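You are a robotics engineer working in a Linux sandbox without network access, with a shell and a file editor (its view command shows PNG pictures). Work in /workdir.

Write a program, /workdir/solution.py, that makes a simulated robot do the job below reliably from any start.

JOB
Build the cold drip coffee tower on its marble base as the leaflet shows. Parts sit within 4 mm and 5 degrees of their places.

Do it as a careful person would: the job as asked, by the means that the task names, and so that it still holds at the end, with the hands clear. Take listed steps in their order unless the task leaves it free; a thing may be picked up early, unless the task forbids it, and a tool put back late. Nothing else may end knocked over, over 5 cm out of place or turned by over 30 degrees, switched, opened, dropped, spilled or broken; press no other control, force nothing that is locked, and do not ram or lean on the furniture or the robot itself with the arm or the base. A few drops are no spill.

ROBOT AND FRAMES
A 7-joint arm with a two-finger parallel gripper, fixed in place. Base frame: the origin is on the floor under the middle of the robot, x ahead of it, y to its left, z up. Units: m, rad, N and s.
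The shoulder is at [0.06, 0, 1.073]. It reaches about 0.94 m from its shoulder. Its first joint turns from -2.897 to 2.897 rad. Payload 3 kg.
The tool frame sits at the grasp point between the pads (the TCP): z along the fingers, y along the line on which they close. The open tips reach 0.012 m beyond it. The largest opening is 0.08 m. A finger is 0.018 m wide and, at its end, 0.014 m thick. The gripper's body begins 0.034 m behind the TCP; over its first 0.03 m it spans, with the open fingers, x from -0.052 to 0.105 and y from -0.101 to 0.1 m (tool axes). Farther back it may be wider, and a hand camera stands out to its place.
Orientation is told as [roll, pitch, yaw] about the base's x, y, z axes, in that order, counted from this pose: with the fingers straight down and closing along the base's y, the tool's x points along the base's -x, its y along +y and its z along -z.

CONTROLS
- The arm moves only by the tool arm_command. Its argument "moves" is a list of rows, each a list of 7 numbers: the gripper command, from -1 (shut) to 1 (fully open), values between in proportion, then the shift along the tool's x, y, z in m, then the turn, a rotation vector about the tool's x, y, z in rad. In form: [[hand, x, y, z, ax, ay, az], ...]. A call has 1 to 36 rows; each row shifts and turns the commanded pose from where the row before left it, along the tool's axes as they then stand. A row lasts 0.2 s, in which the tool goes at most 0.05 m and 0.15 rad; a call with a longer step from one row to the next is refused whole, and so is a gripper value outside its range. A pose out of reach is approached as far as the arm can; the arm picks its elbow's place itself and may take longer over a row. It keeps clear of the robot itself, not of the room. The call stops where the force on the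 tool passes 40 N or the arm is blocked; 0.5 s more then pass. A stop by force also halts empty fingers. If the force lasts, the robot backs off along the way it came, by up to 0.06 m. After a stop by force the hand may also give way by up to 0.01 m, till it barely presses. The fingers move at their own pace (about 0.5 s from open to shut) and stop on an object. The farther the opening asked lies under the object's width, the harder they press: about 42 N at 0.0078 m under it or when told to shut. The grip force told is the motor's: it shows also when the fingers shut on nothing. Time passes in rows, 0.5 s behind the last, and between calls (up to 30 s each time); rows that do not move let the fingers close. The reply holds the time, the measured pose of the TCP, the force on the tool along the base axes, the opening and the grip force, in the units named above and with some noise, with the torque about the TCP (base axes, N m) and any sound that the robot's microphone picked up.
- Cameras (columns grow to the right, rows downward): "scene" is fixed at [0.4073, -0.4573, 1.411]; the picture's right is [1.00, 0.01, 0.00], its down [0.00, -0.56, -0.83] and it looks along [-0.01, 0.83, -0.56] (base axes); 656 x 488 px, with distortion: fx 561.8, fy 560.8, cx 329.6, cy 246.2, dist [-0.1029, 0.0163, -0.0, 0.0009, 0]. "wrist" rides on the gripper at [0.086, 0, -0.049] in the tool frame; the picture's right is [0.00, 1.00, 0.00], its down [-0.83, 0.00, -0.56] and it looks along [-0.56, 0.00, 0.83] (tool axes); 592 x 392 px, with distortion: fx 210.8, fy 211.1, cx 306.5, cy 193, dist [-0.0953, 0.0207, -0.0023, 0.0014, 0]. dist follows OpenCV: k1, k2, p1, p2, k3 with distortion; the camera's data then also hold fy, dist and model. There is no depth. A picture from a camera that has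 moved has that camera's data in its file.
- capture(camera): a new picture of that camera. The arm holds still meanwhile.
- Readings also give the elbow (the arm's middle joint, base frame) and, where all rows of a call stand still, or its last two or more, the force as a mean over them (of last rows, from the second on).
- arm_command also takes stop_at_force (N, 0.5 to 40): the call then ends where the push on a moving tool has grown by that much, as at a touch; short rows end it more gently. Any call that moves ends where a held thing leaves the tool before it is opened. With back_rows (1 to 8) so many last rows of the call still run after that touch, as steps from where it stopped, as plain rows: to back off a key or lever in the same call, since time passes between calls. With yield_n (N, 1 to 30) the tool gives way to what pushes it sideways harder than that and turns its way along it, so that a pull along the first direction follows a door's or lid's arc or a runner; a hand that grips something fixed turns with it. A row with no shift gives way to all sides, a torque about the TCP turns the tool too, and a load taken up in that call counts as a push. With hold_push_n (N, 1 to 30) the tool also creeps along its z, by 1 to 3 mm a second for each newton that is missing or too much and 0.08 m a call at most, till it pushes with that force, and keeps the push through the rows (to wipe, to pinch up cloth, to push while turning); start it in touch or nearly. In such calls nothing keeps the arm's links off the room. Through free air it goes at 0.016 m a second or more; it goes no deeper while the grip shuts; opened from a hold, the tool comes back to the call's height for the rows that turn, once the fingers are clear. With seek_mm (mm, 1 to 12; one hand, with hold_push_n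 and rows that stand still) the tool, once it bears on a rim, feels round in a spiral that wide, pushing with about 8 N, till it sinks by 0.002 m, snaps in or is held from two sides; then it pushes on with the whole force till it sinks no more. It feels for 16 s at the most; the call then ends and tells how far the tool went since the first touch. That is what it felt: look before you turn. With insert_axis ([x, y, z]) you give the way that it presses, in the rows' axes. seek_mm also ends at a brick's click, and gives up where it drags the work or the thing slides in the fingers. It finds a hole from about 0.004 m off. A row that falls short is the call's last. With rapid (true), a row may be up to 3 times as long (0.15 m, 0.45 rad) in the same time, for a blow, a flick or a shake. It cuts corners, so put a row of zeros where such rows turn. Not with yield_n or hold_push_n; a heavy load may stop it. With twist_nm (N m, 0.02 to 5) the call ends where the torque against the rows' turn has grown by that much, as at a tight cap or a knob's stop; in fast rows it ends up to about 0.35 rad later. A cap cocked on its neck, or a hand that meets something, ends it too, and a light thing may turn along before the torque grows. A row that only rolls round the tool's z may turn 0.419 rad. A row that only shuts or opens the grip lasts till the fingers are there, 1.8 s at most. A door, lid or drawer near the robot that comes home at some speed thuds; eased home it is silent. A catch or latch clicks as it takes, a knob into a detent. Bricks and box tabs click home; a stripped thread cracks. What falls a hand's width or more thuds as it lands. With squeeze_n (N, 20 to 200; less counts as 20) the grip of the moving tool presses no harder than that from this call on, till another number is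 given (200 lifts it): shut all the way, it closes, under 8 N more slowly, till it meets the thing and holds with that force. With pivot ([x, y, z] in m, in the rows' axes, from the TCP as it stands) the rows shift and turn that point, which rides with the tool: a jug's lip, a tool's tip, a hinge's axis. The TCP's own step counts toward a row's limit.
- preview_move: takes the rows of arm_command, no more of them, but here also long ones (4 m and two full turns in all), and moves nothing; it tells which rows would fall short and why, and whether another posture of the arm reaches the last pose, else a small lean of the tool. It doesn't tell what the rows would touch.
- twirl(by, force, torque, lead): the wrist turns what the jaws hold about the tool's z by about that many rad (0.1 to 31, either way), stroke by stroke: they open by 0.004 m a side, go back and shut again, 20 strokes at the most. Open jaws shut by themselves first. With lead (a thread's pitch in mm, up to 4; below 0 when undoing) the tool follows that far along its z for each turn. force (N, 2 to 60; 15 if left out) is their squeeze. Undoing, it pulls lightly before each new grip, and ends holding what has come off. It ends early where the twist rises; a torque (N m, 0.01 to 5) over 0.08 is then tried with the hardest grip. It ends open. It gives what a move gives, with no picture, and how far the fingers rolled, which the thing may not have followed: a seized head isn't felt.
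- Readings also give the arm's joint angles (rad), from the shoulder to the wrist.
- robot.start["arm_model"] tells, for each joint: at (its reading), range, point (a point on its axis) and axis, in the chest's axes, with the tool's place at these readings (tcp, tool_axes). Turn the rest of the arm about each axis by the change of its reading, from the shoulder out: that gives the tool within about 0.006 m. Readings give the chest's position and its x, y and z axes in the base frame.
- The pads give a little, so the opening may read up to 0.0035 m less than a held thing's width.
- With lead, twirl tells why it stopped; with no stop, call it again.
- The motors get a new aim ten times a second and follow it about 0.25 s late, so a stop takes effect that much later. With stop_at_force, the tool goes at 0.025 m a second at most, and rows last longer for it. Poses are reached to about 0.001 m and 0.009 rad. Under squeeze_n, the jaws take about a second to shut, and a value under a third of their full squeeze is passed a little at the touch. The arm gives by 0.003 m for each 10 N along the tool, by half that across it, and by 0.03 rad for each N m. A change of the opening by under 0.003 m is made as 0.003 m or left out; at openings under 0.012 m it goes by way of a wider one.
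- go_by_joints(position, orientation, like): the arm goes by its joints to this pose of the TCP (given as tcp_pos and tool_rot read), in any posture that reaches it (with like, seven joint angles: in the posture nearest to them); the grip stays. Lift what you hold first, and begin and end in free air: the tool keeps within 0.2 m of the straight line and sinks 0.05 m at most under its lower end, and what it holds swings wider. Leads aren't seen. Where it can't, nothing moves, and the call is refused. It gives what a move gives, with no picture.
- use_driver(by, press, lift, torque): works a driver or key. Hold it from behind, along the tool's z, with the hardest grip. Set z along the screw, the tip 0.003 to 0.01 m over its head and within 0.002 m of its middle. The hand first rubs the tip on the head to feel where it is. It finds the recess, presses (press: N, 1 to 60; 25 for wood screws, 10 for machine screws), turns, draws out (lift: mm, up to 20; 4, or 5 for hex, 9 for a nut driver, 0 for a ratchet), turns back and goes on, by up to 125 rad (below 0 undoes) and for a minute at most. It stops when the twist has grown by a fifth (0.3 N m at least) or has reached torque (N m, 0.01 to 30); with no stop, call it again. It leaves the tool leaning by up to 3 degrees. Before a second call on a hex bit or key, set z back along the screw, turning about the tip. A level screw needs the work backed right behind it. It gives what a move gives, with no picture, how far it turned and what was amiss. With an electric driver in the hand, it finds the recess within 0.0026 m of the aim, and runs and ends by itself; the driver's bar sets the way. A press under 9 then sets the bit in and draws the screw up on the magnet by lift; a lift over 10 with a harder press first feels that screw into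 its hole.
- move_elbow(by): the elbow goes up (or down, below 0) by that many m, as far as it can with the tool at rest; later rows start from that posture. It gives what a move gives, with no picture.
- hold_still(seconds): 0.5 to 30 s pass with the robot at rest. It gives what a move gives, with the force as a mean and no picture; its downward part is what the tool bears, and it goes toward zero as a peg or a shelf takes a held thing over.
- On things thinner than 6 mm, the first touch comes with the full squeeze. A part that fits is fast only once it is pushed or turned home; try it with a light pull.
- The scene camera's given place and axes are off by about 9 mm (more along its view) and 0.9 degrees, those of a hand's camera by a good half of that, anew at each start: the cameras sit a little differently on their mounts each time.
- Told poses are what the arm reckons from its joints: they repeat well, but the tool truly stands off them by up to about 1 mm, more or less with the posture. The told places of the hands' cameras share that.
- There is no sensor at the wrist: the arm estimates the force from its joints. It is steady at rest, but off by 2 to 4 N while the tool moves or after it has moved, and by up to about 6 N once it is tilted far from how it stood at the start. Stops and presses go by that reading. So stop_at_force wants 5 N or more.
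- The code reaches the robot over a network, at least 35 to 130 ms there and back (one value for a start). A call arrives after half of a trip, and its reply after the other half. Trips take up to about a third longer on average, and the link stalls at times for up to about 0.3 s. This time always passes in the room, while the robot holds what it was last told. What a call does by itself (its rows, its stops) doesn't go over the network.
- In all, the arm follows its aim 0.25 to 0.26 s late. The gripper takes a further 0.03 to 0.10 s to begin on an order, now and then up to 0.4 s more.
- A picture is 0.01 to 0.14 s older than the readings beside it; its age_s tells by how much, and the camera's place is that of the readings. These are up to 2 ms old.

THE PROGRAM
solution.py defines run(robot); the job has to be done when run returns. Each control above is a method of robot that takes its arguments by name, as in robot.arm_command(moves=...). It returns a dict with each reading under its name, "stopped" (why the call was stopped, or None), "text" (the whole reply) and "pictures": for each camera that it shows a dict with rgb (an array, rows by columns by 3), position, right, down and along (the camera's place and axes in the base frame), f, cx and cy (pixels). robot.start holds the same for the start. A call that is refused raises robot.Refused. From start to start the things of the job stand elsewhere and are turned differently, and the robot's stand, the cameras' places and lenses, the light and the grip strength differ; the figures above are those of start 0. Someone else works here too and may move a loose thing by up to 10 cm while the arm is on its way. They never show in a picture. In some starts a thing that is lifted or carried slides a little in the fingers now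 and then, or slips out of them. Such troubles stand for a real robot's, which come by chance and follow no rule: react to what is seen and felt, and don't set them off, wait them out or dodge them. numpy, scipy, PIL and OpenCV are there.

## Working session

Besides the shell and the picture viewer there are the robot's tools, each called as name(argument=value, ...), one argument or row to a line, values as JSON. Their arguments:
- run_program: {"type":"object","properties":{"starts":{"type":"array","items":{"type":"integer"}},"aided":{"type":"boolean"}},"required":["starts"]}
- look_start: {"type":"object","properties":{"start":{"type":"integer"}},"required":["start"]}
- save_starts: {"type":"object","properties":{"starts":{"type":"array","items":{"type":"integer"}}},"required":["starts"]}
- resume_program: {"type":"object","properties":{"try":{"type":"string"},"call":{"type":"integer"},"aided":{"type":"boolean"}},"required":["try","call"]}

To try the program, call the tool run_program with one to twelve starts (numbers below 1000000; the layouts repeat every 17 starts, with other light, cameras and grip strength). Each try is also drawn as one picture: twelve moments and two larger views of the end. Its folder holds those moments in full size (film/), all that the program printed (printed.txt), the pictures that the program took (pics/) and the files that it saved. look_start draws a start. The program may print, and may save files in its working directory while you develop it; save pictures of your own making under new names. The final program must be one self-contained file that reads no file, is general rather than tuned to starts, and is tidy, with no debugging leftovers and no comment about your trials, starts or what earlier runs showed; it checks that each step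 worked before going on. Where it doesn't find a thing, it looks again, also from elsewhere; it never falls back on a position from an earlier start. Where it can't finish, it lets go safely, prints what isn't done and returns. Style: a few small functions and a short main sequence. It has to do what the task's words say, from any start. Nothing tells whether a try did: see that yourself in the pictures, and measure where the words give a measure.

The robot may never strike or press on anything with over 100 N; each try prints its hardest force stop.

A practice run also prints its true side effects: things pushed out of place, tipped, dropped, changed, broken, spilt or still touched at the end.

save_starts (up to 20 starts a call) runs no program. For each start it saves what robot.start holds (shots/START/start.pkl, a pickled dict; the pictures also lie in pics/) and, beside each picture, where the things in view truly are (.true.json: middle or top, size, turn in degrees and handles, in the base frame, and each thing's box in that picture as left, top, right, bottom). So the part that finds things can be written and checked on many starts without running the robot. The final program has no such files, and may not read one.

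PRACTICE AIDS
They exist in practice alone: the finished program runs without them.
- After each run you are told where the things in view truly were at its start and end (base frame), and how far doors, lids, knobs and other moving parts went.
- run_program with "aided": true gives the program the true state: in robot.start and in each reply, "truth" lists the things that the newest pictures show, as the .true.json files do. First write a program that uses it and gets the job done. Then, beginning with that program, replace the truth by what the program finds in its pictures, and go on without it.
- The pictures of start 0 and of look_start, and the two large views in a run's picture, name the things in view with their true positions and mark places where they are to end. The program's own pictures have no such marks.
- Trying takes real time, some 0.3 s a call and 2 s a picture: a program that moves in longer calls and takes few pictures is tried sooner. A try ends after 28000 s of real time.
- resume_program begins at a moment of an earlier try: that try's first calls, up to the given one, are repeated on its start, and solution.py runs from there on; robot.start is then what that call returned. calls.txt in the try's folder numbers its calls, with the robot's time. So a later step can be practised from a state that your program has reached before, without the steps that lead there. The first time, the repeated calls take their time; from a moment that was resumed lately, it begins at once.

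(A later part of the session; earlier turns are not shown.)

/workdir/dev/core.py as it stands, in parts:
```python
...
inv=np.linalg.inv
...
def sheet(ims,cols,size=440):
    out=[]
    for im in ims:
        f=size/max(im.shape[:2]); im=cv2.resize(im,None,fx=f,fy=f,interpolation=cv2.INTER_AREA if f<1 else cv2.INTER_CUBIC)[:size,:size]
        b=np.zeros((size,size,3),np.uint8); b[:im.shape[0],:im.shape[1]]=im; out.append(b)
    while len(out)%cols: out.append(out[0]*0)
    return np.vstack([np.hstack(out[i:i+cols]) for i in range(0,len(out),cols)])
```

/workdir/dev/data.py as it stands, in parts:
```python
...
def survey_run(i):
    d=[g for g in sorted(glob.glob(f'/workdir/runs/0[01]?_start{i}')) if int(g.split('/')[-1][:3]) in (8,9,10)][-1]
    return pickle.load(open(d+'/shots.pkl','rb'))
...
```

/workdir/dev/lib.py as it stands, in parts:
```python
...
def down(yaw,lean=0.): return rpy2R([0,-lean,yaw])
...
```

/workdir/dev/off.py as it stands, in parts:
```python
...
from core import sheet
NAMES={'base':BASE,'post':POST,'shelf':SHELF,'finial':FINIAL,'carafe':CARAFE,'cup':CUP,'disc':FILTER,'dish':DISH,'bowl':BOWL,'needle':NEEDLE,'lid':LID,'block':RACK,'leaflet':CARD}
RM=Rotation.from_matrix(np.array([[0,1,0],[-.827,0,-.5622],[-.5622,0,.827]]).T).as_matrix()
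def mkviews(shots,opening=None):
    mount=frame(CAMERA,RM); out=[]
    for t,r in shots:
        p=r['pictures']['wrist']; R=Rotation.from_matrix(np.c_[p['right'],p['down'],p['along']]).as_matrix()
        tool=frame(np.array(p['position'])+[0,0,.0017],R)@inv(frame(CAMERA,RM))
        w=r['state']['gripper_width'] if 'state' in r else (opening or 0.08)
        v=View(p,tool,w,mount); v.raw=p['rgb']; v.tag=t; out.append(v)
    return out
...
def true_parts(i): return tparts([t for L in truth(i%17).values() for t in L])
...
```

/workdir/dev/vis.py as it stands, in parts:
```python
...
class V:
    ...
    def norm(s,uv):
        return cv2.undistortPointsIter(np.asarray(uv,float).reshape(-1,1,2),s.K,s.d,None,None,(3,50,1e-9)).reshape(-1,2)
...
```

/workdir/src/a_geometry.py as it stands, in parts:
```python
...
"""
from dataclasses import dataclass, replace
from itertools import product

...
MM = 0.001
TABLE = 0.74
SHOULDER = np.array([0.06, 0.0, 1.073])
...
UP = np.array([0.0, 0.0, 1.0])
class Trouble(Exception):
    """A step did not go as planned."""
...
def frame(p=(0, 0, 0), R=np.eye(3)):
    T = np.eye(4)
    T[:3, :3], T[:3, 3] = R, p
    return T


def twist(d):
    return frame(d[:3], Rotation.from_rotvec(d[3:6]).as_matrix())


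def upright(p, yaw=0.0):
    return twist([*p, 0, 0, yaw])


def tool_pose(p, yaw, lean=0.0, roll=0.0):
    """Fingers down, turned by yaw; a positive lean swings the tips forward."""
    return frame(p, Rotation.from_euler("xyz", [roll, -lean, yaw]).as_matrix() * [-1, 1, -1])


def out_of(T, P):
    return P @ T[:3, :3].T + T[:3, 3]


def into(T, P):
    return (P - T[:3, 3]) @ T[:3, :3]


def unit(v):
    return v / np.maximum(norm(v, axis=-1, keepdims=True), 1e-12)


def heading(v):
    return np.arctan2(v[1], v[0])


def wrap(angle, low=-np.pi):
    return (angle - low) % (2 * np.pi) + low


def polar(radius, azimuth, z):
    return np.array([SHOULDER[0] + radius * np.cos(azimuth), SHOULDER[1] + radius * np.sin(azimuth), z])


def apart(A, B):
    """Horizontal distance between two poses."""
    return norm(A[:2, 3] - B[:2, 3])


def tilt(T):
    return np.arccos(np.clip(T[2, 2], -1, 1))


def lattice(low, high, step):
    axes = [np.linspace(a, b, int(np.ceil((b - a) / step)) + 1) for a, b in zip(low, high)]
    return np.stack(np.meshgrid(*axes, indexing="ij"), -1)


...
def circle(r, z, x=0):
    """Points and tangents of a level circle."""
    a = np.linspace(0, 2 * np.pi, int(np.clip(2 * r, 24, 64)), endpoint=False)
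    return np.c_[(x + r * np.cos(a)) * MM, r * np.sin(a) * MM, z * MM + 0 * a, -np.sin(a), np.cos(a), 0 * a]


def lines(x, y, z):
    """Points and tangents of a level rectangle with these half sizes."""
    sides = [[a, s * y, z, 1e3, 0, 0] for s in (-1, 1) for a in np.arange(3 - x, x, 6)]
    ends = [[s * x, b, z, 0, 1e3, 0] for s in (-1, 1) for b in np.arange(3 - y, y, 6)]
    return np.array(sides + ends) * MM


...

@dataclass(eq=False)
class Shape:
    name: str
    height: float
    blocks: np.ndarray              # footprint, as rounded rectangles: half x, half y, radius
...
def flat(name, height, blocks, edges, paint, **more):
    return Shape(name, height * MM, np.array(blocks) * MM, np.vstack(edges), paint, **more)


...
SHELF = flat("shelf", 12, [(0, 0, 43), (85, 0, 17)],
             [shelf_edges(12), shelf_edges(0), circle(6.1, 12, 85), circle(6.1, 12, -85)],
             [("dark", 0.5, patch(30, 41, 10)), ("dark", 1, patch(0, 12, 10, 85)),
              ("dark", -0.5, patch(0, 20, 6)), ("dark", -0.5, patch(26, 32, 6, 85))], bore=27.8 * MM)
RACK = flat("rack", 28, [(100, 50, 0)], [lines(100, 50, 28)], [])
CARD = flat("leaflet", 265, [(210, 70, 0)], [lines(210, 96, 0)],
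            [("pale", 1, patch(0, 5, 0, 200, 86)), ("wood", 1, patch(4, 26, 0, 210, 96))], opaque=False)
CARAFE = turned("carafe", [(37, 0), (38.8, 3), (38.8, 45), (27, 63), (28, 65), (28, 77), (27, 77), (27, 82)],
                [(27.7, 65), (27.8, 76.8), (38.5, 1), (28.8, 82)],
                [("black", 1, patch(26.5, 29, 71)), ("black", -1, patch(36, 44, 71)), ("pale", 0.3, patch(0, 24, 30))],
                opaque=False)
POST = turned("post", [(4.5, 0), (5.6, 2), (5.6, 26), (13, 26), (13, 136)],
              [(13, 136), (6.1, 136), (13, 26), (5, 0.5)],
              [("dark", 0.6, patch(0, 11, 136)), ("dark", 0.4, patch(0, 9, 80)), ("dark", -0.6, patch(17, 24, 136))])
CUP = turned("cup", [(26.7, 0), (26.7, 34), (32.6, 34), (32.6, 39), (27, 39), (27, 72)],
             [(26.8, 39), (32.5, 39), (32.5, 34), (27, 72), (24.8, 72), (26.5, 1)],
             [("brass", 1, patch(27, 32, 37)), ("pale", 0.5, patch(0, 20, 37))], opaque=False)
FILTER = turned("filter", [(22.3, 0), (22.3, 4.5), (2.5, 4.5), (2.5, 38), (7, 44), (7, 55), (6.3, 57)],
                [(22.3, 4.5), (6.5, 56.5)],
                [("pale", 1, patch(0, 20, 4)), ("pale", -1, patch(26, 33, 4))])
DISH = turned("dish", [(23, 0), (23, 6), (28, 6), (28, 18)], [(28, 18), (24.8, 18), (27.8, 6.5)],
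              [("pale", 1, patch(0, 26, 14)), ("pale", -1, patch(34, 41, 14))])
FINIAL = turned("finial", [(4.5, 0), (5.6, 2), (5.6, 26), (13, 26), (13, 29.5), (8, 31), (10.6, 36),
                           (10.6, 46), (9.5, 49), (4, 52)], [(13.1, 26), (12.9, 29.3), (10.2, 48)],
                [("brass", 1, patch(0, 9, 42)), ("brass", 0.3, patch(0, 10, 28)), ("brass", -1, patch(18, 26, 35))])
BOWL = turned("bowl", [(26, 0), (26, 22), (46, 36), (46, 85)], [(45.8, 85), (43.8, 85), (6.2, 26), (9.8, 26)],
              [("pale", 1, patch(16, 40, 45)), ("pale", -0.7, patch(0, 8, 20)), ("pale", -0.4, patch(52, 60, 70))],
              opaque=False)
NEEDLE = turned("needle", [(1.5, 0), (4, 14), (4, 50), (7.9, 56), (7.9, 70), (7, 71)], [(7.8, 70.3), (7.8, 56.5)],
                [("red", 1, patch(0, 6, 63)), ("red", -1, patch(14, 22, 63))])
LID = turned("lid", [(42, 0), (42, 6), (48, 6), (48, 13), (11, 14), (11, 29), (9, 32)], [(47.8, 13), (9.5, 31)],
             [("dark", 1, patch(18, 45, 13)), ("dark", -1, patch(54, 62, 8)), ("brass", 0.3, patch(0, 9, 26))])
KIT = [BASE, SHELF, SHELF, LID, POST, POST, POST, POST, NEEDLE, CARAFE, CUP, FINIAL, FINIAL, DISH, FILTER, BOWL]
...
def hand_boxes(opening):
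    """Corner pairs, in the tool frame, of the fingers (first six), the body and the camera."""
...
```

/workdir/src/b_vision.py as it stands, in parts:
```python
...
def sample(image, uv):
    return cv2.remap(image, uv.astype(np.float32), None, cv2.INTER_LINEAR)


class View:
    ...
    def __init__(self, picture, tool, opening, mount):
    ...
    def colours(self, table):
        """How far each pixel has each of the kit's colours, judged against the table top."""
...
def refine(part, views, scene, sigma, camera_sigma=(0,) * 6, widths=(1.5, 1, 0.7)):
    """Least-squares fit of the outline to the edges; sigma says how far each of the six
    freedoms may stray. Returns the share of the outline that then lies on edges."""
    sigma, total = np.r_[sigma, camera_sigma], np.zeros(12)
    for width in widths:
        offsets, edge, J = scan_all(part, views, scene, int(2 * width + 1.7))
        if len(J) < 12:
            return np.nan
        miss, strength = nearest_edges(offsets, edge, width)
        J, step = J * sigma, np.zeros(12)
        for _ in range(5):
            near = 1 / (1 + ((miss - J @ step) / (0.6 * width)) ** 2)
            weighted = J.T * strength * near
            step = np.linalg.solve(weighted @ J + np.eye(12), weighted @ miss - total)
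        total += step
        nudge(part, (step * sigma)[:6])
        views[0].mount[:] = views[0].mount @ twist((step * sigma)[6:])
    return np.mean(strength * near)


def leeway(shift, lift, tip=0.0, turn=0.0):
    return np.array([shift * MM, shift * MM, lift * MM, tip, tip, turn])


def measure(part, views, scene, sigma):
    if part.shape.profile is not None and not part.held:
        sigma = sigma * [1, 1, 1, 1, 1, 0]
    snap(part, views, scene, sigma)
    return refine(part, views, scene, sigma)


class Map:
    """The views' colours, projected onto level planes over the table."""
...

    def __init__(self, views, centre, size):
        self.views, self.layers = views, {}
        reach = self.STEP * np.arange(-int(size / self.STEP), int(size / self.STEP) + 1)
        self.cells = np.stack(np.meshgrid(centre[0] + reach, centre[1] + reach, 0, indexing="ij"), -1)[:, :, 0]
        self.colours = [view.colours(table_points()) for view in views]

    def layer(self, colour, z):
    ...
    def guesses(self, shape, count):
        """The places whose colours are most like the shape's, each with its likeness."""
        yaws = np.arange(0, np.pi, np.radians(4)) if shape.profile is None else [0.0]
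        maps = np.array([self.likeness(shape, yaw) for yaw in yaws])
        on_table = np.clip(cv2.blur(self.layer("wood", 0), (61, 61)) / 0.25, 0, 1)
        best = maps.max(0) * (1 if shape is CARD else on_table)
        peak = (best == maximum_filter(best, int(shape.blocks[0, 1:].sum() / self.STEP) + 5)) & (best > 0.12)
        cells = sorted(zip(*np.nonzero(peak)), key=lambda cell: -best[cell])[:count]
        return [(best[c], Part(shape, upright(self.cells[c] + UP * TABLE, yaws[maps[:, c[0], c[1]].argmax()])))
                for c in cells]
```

View /workdir/tmp/a.png

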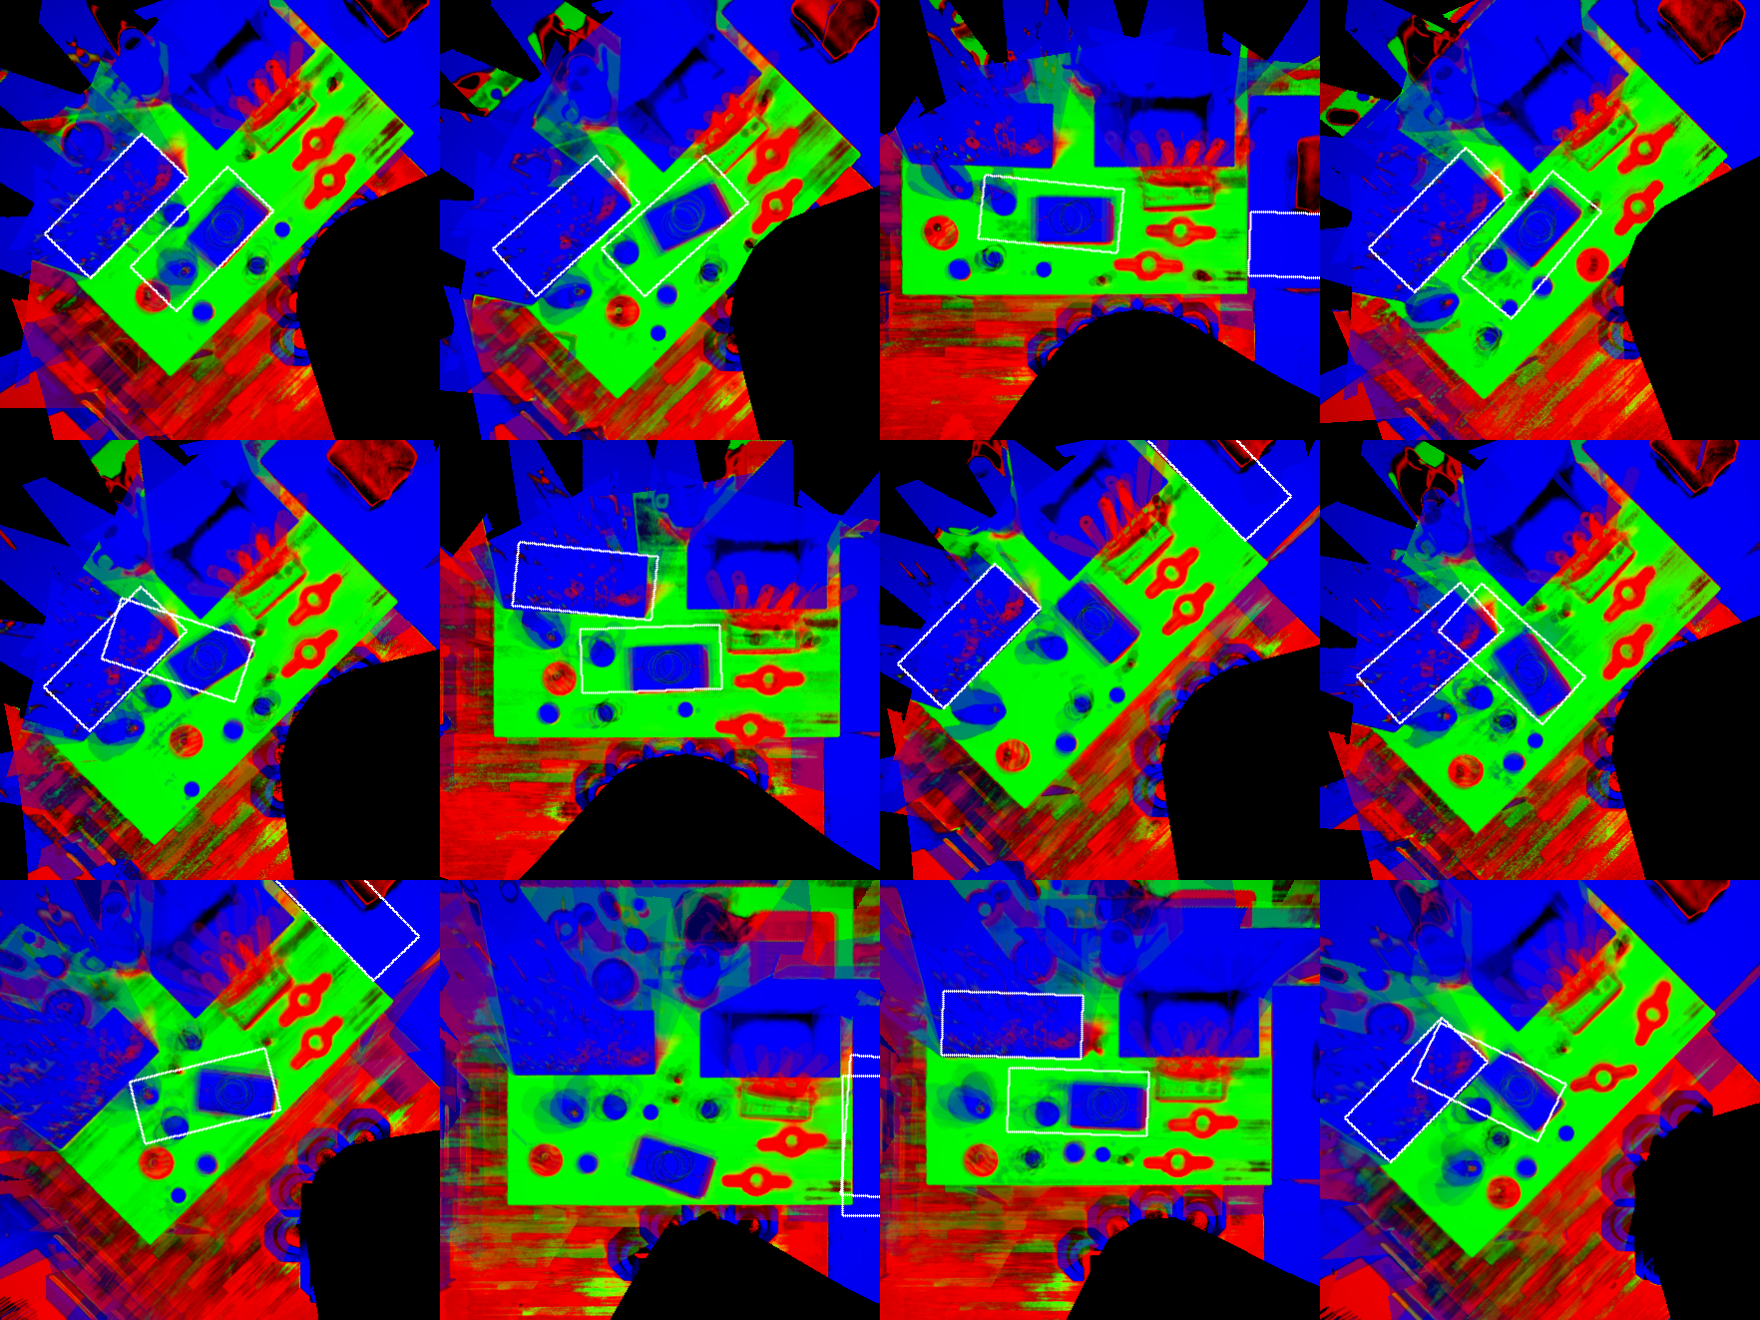

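```bash
cd /workdir/src && python - <<'EOF'
s=open('a_geometry.py').read()
a=s.index('CARD = flat('); b=s.index('CARAFE = turned')
s=s[:a]+'''BACKDROP = flat("backdrop", 295, [(15, 60, 0)], [lines(15, 60, 0)], [], opaque=False)
'''+s[b:]
s=s.replace('''

@dataclass(eq=False)
class Part:''','''
# How each part is gripped (mm): height of the fingertips, their distance from its axis,
# the width there, the opening to come with, the opening to let go with; the most lean (rad).
Grip = namedtuple("Grip", "tips offset width opening release lean")
GRIPS = {CARAFE: Grip(65, 0, 56, 76, 70, 0.45), POST: Grip(111, 0, 26, 39, 39, 0.6),
         SHELF: Grip(1.5, 35.4, 16, 32, 28, 0.3), CUP: Grip(49, 0, 54, 72, 68, 0.45),
         FILTER: Grip(49, 0, 13.5, 30, 16.5, 0.15), DISH: Grip(7.5, 0, 56, 72, 68, 0.45),
         FINIAL: Grip(32, 0, 21, 38, 36, 0.6), BOWL: Grip(62, 45, 4, 26, 22, 0.45),
         NEEDLE: Grip(55, 0, 16, 32, 26, 0.3), LID: Grip(16.5, 0, 22, 40, 40, 0.45)}

# The leaflet's steps, numbered from 1 (0 is the base): the steps a part rests on, the place
# of its foot on them (mm), how deep it goes in, and the step whose hole it must find as well.
Step = namedtuple("Step", "shape on x z depth below", defaults=[None])
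STEPS = [Step(CARAFE, [0], 0, 30, 6), Step(POST, [0], 85, 4, 26), Step(POST, [0], -85, 4, 26),
         Step(SHELF, [2, 3], 0, 136, 0), Step(CUP, [4], 0, -22, 34), Step(FILTER, [5], 0, 4, 68),
         Step(DISH, [5], 0, 66, 6), Step(POST, [4], 85, -14, 26, 2), Step(POST, [4], -85, -14, 26, 3),
         Step(SHELF, [8, 9], 0, 136, 0), Step(FINIAL, [10], 85, -14, 26, 8), Step(FINIAL, [10], -85, -14, 26, 9),
         Step(BOWL, [10], 0, -11, 23), Step(NEEDLE, [13], 0, 4, 22), Step(LID, [13], 0, 79, 6)]


@dataclass(eq=False)
class Part:''')
s=s.replace('from dataclasses import dataclass, replace\n','from collections import namedtuple\nfrom dataclasses import dataclass, replace\nfrom functools import lru_cache\n')
s+='''

def seat(step, tower):
    """Where the step's part belongs, given the parts already in the tower."""
    feet = [out_of(tower[i].T, np.array([step.x, 0, step.z]) * MM) for i in step.on]
    return upright(np.mean(feet, 0), heading(feet[0] - feet[-1]))
'''
open('a_geometry.py','w').write(s)
s=open('b_vision.py').read()
s=s.replace('''    def __init__(self, views, centre, size):
        self.views, self.layers = views, {}''','''    def __init__(self, views, centre, size, table):
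        self.views, self.layers = views, {}''').replace('view.colours(table_points())','view.colours(table)').replace('(1 if shape is CARD else on_table)','on_table')
s=s.replace('''            weighted = J.T * strength * near
''','''            weighted = J.T * strength * near * min(1, 60 * len(views) / len(J))
''')
s+='''
    def bare(self, P):
        """Whether the table top was seen at these places."""
        return sample(self.layer("wood", 0), (P - self.cells[0, 0])[..., 1::-1] / self.STEP) > 0.2


def find(chart, wanted, known, tries=4):
    """Looks for the wanted shapes on the chart, apart from the known parts."""
    found = []
    for shape in dict.fromkeys(wanted):
        for likeness, part in chart.guesses(shape, KIT.count(shape) + tries):
            views = sorted(chart.views, key=lambda view: apart(view.camera, part.T))[:5]
            support = measure(part, views, [p for p in known if p.shape is not RACK], leeway(4, 1, turn=0.04))
            if support > 0.24:
                found.append((support * likeness, part))
    parts, wanted = [], list(wanted)
    for _, part in sorted(found, key=lambda item: -item[0]):
        free = all(p.shape.gap(into(p.T, part.T[:3, 3])) > part.shape.blocks[0, 2] / 2
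                   for p in parts + known if p.shape in KIT)
        if part.shape in wanted and free:
            wanted.remove(part.shape)
            parts.append(part)
    return parts


def rack_under(posts):
    """The rack, from its row of posts; its y axis points away from the robot."""
    feet = np.array([post.T[:3, 3] for post in posts])
    middle = feet.mean(0)
    back = np.cross(UP, np.linalg.svd((feet - middle) * [1, 1, 0])[2][0])
    back *= np.sign(back @ (middle - SHOULDER))
    return Part(RACK, upright([*(middle - 27 * MM * back)[:2], TABLE], heading(back) - np.pi / 2))


def backdrop(chart, rack, parts):
    """Slabs that fence off whatever stands behind the parts, such as the leaflets."""
    grid = out_of(rack.T, lattice((-1.2, -0.2, 0), (1.2, 0.45, 0), 0.005)[:, :, 0])
    bare = chart.bare(grid)
    own = np.any([part.shape.gap(into(part.T, grid)) < 8 * MM for part in [rack, *parts]], 0)
    slabs = []
    for row, table, taken in zip(grid[::6], bare[::6], (~bare & ~own)[::6]):
        covered = np.nonzero(np.convolve(taken, np.ones(16), "valid") > 15.5)[0]
        if len(covered) and table[:covered[0]].sum() > 8:
            front = frame(row[covered[0]], rack.T[:3, :3]) @ twist([0, 0, 0, -0.19, 0, 0])
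            slabs.append(Part(BACKDROP, front @ frame([0, 60 * MM, 0])))
    return slabs
'''
open('b_vision.py','w').write(s)
EOF
cat > c_planning.py <<'EOF'


# ---------------------------------------------------------------- planning

UPPER_ARM, FOREARM, STRETCH = 0.3266, 0.3928, 0.706


def arm_joints(T):
    """Elbow, wrist and flange for this tool pose, with the elbow up."""
    axis = T[:3, 2]
    wrist = flange = T[:3, 3] - 0.207 * axis
    for _ in range(3):
        d, line = norm(wrist - SHOULDER), unit(wrist - SHOULDER)
        along = min((UPPER_ARM ** 2 - FOREARM ** 2 + d * d) / (2 * d), UPPER_ARM)
        elbow = SHOULDER + along * line + np.sqrt(UPPER_ARM ** 2 - along ** 2) * unit(UP - line * line[2])
        wrist = flange - 0.088 * unit(flange - elbow - axis * (axis @ (flange - elbow)))
    return elbow, wrist, flange


def coordinates(T):
    """Radius, azimuth, height, yaw from the azimuth, lean and roll of a tool pose."""
    roll, pitch, yaw = Rotation.from_matrix(T[:3, :3] * [-1, 1, -1]).as_euler("xyz")
    azimuth = heading(T[:3, 3] - SHOULDER)
    return np.array([norm((T[:3, 3] - SHOULDER)[:2]), azimuth, T[2, 3], wrap(yaw - azimuth, -2.35), -pitch, roll])


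def from_coordinates(c):
    return tool_pose(polar(*c[:3]), c[1] + c[3], c[4], c[5])


def reachable(T):
    _, wrist, flange = arm_joints(T)
    outward = (flange - wrist)[:2] @ (flange - SHOULDER)[:2] > 0
    return outward and 0.24 < norm(wrist - SHOULDER) < STRETCH and -1.65 < coordinates(T)[3] < 3.15


def raised(T, height):
    """The pose lifted by this much, and drawn in as far as the arm's reach demands."""
    T = frame(UP * height) @ T
    arm = arm_joints(T)[1] - SHOULDER
    excess = norm(arm[:2]) - np.sqrt(max(STRETCH ** 2 - arm[2] ** 2, 0.04))
    return frame(-unit(arm * [1, 1, 0]) * max(excess, 0)) @ T


@lru_cache
def hand_points(opening):
    """Points on the skin of the hand; the fourth column is 1 on the fingers."""
    points = []
    for i, (low, high) in enumerate(hand_boxes(opening)):
        P = lattice(low, high, 9 * MM if high[2] > -50 * MM else 20 * MM).reshape(-1, 3)
        P = P[((P == high) | (P == low) & [True, True, False]).any(1)]
        points.append(np.c_[P, np.full(len(P), i < 6)])
    return np.vstack(points)


def arm_spheres(T):
    elbow, wrist, flange = arm_joints(T)
    left, back = np.cross(unit(flange - wrist), T[:3, 2]), unit(elbow - wrist)
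    links = [(elbow, wrist, 0.062, 14), (wrist, flange, 0.06, 4), (flange, T[:3, 3] - 0.14 * T[:3, 2], 0.05, 4),
             (wrist + 0.08 * left, wrist + 0.07 * left + 0.14 * back, 0.056, 6)]
    return np.vstack([np.c_[np.linspace(a, b, n), np.full(n, r)] for a, b, r, n in links])


def clearance(T, opening, scene, load=None, touched=()):
    """Least distance of the hand, the arm and its load from the scene. Each thing counts as
    solid down to the table; the fingers may come close to those that are to be touched."""
    hand, spheres = hand_points(opening), arm_spheres(T)
    P = np.r_[spheres[:, :3], out_of(T, hand[:, :3])]
    if load is not None:
        P = np.r_[P, out_of(T @ load.T, load.shape.edges[::2, :3] * [1, 1, 0])]
    radius, close = np.zeros(len(P)), np.ones(len(P), bool)
    radius[:len(spheres)] = spheres[:, 3]
    close[:len(spheres) + len(hand)] = np.r_[np.zeros(len(spheres)), hand[:, 3]]
    room = min(0.04, (P[~close, 2] - TABLE).min())
    for part in scene:
        bound = part.shape.blocks.sum(1).max() + part.shape.height * np.sin(tilt(part.T)) + room + radius
        near = (P[:, 2] - radius < part.top + room + 0.01) & (abs(P[:, 0] - part.T[0, 3]) < bound)
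        near &= (abs(P[:, 1] - part.T[1, 3]) < bound) & ~(close & (part in touched))
        if near.any():
            Q = into(part.T, P[near])
            gap, above = part.shape.gap(Q), Q[:, 2] - part.shape.height
            distance = np.hypot(np.maximum(gap, 0), np.maximum(above, 0)) + np.minimum(np.maximum(gap, above), 0)
            room = min(room, (distance - radius[near]).min())
    return room


def column_clearance(T, opening, scene, load, touched, enough):
    """Clearance at a working pose and on the way up from it."""
    if not (reachable(T) and reachable(frame(UP * 0.04) @ T)):
        return -1.0
    room = clearance(T, opening, scene, None, touched)
    for height in (0.04, 0.08, 0.12, 0.17, 0.23, 0.3):
        above = raised(T, height)
        if room > enough and (height == 0.04 or apart(above, T) > MM):
            room = min(room, clearance(above, opening, [p for p in scene if p not in touched], load))
    return room


def best_pose(poses, room_at):
    """Of (awkwardness, pose) pairs the one that best trades comfort against clearance,
    with its clearance. room_at(pose, enough) may stop early once it falls under enough."""
    ample, worth = 14 * MM, 4 / (14 * MM)
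    best, best_room, best_merit = None, -1.0, -np.inf
    for awkward, pose in sorted(poses, key=lambda item: item[0]):
        enough = max((best_merit + awkward) / worth, 0)
        if enough >= ample:
            break
        room = room_at(pose, enough)
        if room > enough:
            best, best_room, best_merit = pose, room, min(room, ample) * worth - awkward
    return best, best_room


def awkwardness(T):
    turn, lean = coordinates(T)[3:5]
    return 0.12 * turn ** 2 + 1.5 * abs(lean)


def grip_poses(part):
    grip = GRIPS[part.shape]
    leans = [lean for lean in np.arange(-4, 5) * 0.15 if abs(lean) <= grip.lean + 0.01]
    for turn, lean, side in product(np.radians(np.arange(0, 360, 10)), leans, (1, -1) if grip.offset else (0,)):
        if part.shape is not SHELF or abs(np.cos(turn)) > 0.7:
            yaw = heading(part.T[:3, 0]) + turn
            height = (grip.tips + 12 * np.cos(lean) + 9 * abs(np.sin(lean))) * MM
            aside = side * grip.offset * MM * np.array([-np.sin(yaw), np.cos(yaw), 0])
            yield tool_pose(part.T[:3, 3] + UP * height + aside, yaw, lean)


def plan_placing(load, goal, scene, enough=0.0):
    """The tool pose that puts the held part at the goal, and its clearance."""
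    turns = (0, np.pi) if load.shape is SHELF else np.radians(np.arange(0, 360, 15))
    poses = [goal @ upright((0, 0, 0), turn) @ inv(load.T) for turn in turns]
    touched = [p for p in scene if p.shape in KIT and p.shape.gap(into(p.T, goal[:3, 3])) < 0 or load.shape is SHELF
               and p.shape is POST and apart(p.T, goal) < 0.09]
    opening = GRIPS[load.shape].release * MM
    return best_pose([(awkwardness(T), T) for T in poses],
                     lambda T, least: column_clearance(T, opening, scene, load, touched, max(least, enough)))


def plan_grip(part, goal, scene):
    """A tool pose that grips the part and can also put it at the goal, and its clearance."""
    others = [p for p in scene if p is not part]
    touched = [part] + [p for p in others if p.shape is RACK and part.shape in (POST, NEEDLE, FINIAL)]

    def room_at(T, enough):
        load = Part(part.shape, inv(T) @ part.T, held=True)
        room = column_clearance(T, GRIPS[part.shape].opening * MM, others + [part], load, touched, enough)
        return room if room <= enough else min(room, plan_placing(load, goal, others, enough)[1])
    return best_pose([(awkwardness(T), T) for T in grip_poses(part)], room_at)


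def between(a, b):
    """Tool poses from coordinates a (left out) to b."""
    count = int(max(abs(b - a) / [0.03, 0.045, 0.03, 0.15, 0.1, 0.1])) + 1
    return [raised(from_coordinates(c), 0) for c in np.linspace(a, b, count + 1)[1:]]


def route(start, goal, opening, scene, load):
    """Up, across at the lowest height that is clear, and down."""
    a, b = coordinates(start), coordinates(goal)
    for level in np.arange(max(a[2], b[2]), 1.36, 0.025):
        top_a, top_b = np.r_[a[:2], level, a[3:]], np.r_[b[:2], level, b[3:]]
        across = between(top_a, top_b)
        if all(clearance(T, opening, scene, load) > 0.02 for T in [raised(from_coordinates(top_a), 0), *across]):
            return between(a, top_a) + across + between(top_b, b)[:-1] + [goal]
    raise Trouble("there is no clear way for the arm")
EOF
cd ../dev && cat > t3.py <<'EOF'
from off import *
import off
ids=list(map(int,sys.argv[1].split(',')))
ims=[];W={}
for i in ids:
    S=survey_run(i) if i<17 else pickle.load(open(f'../runs/012_start{i}/shots.pkl','rb'))
    V=mkviews(S); sv=[v for v in V if v.tag=='survey']; TP=true_parts(i)
    az=np.mean([heading(v.tool[:3,3]-SHOULDER) for v in sv])
    tp=np.array([[polar(r,az+a,TABLE) for a in np.arange(-.6,.6,.02)] for r in np.arange(.42,.7,.01)])
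    M=Map(sv,polar(.6,az,0),.66,tp)
    rack=rack_under([p for p in TP if p.shape is POST]); walls=backdrop(M,rack,TP); W[i]=[w.T for w in walls]
    im=(np.dstack([M.layer('pale',0),M.layer('wood',0),M.layer('dark',0)])*255).astype(np.uint8)
    for p in walls+[rack]:
        for q in out_of(p.T,p.shape.edges[:,:3]): cv2.circle(im,tuple(np.rint((q[:2]-M.cells[0,0,:2])/M.STEP).astype(int)[::-1].tolist()),0,(255,255,255),-1)
    ims.append(im[::-1,::-1])
pickle.dump(W,open('walls.pkl','wb'))
cv2.imwrite('../tmp/a.png',sheet(ims,5,400))
EOF
sed -i "s/,'leaflet':CARD//; s/^def tparts(things): return \[\(.*\) for t in things\]/def tparts(things): return [\1 for t in things if t['name'].split()[-1] in NAMES]/" off.py
python t3.py 17,1,2,3,21,22,6,7,25,9,10,11,12,13,14,15,16
```

```text
(no output)
```

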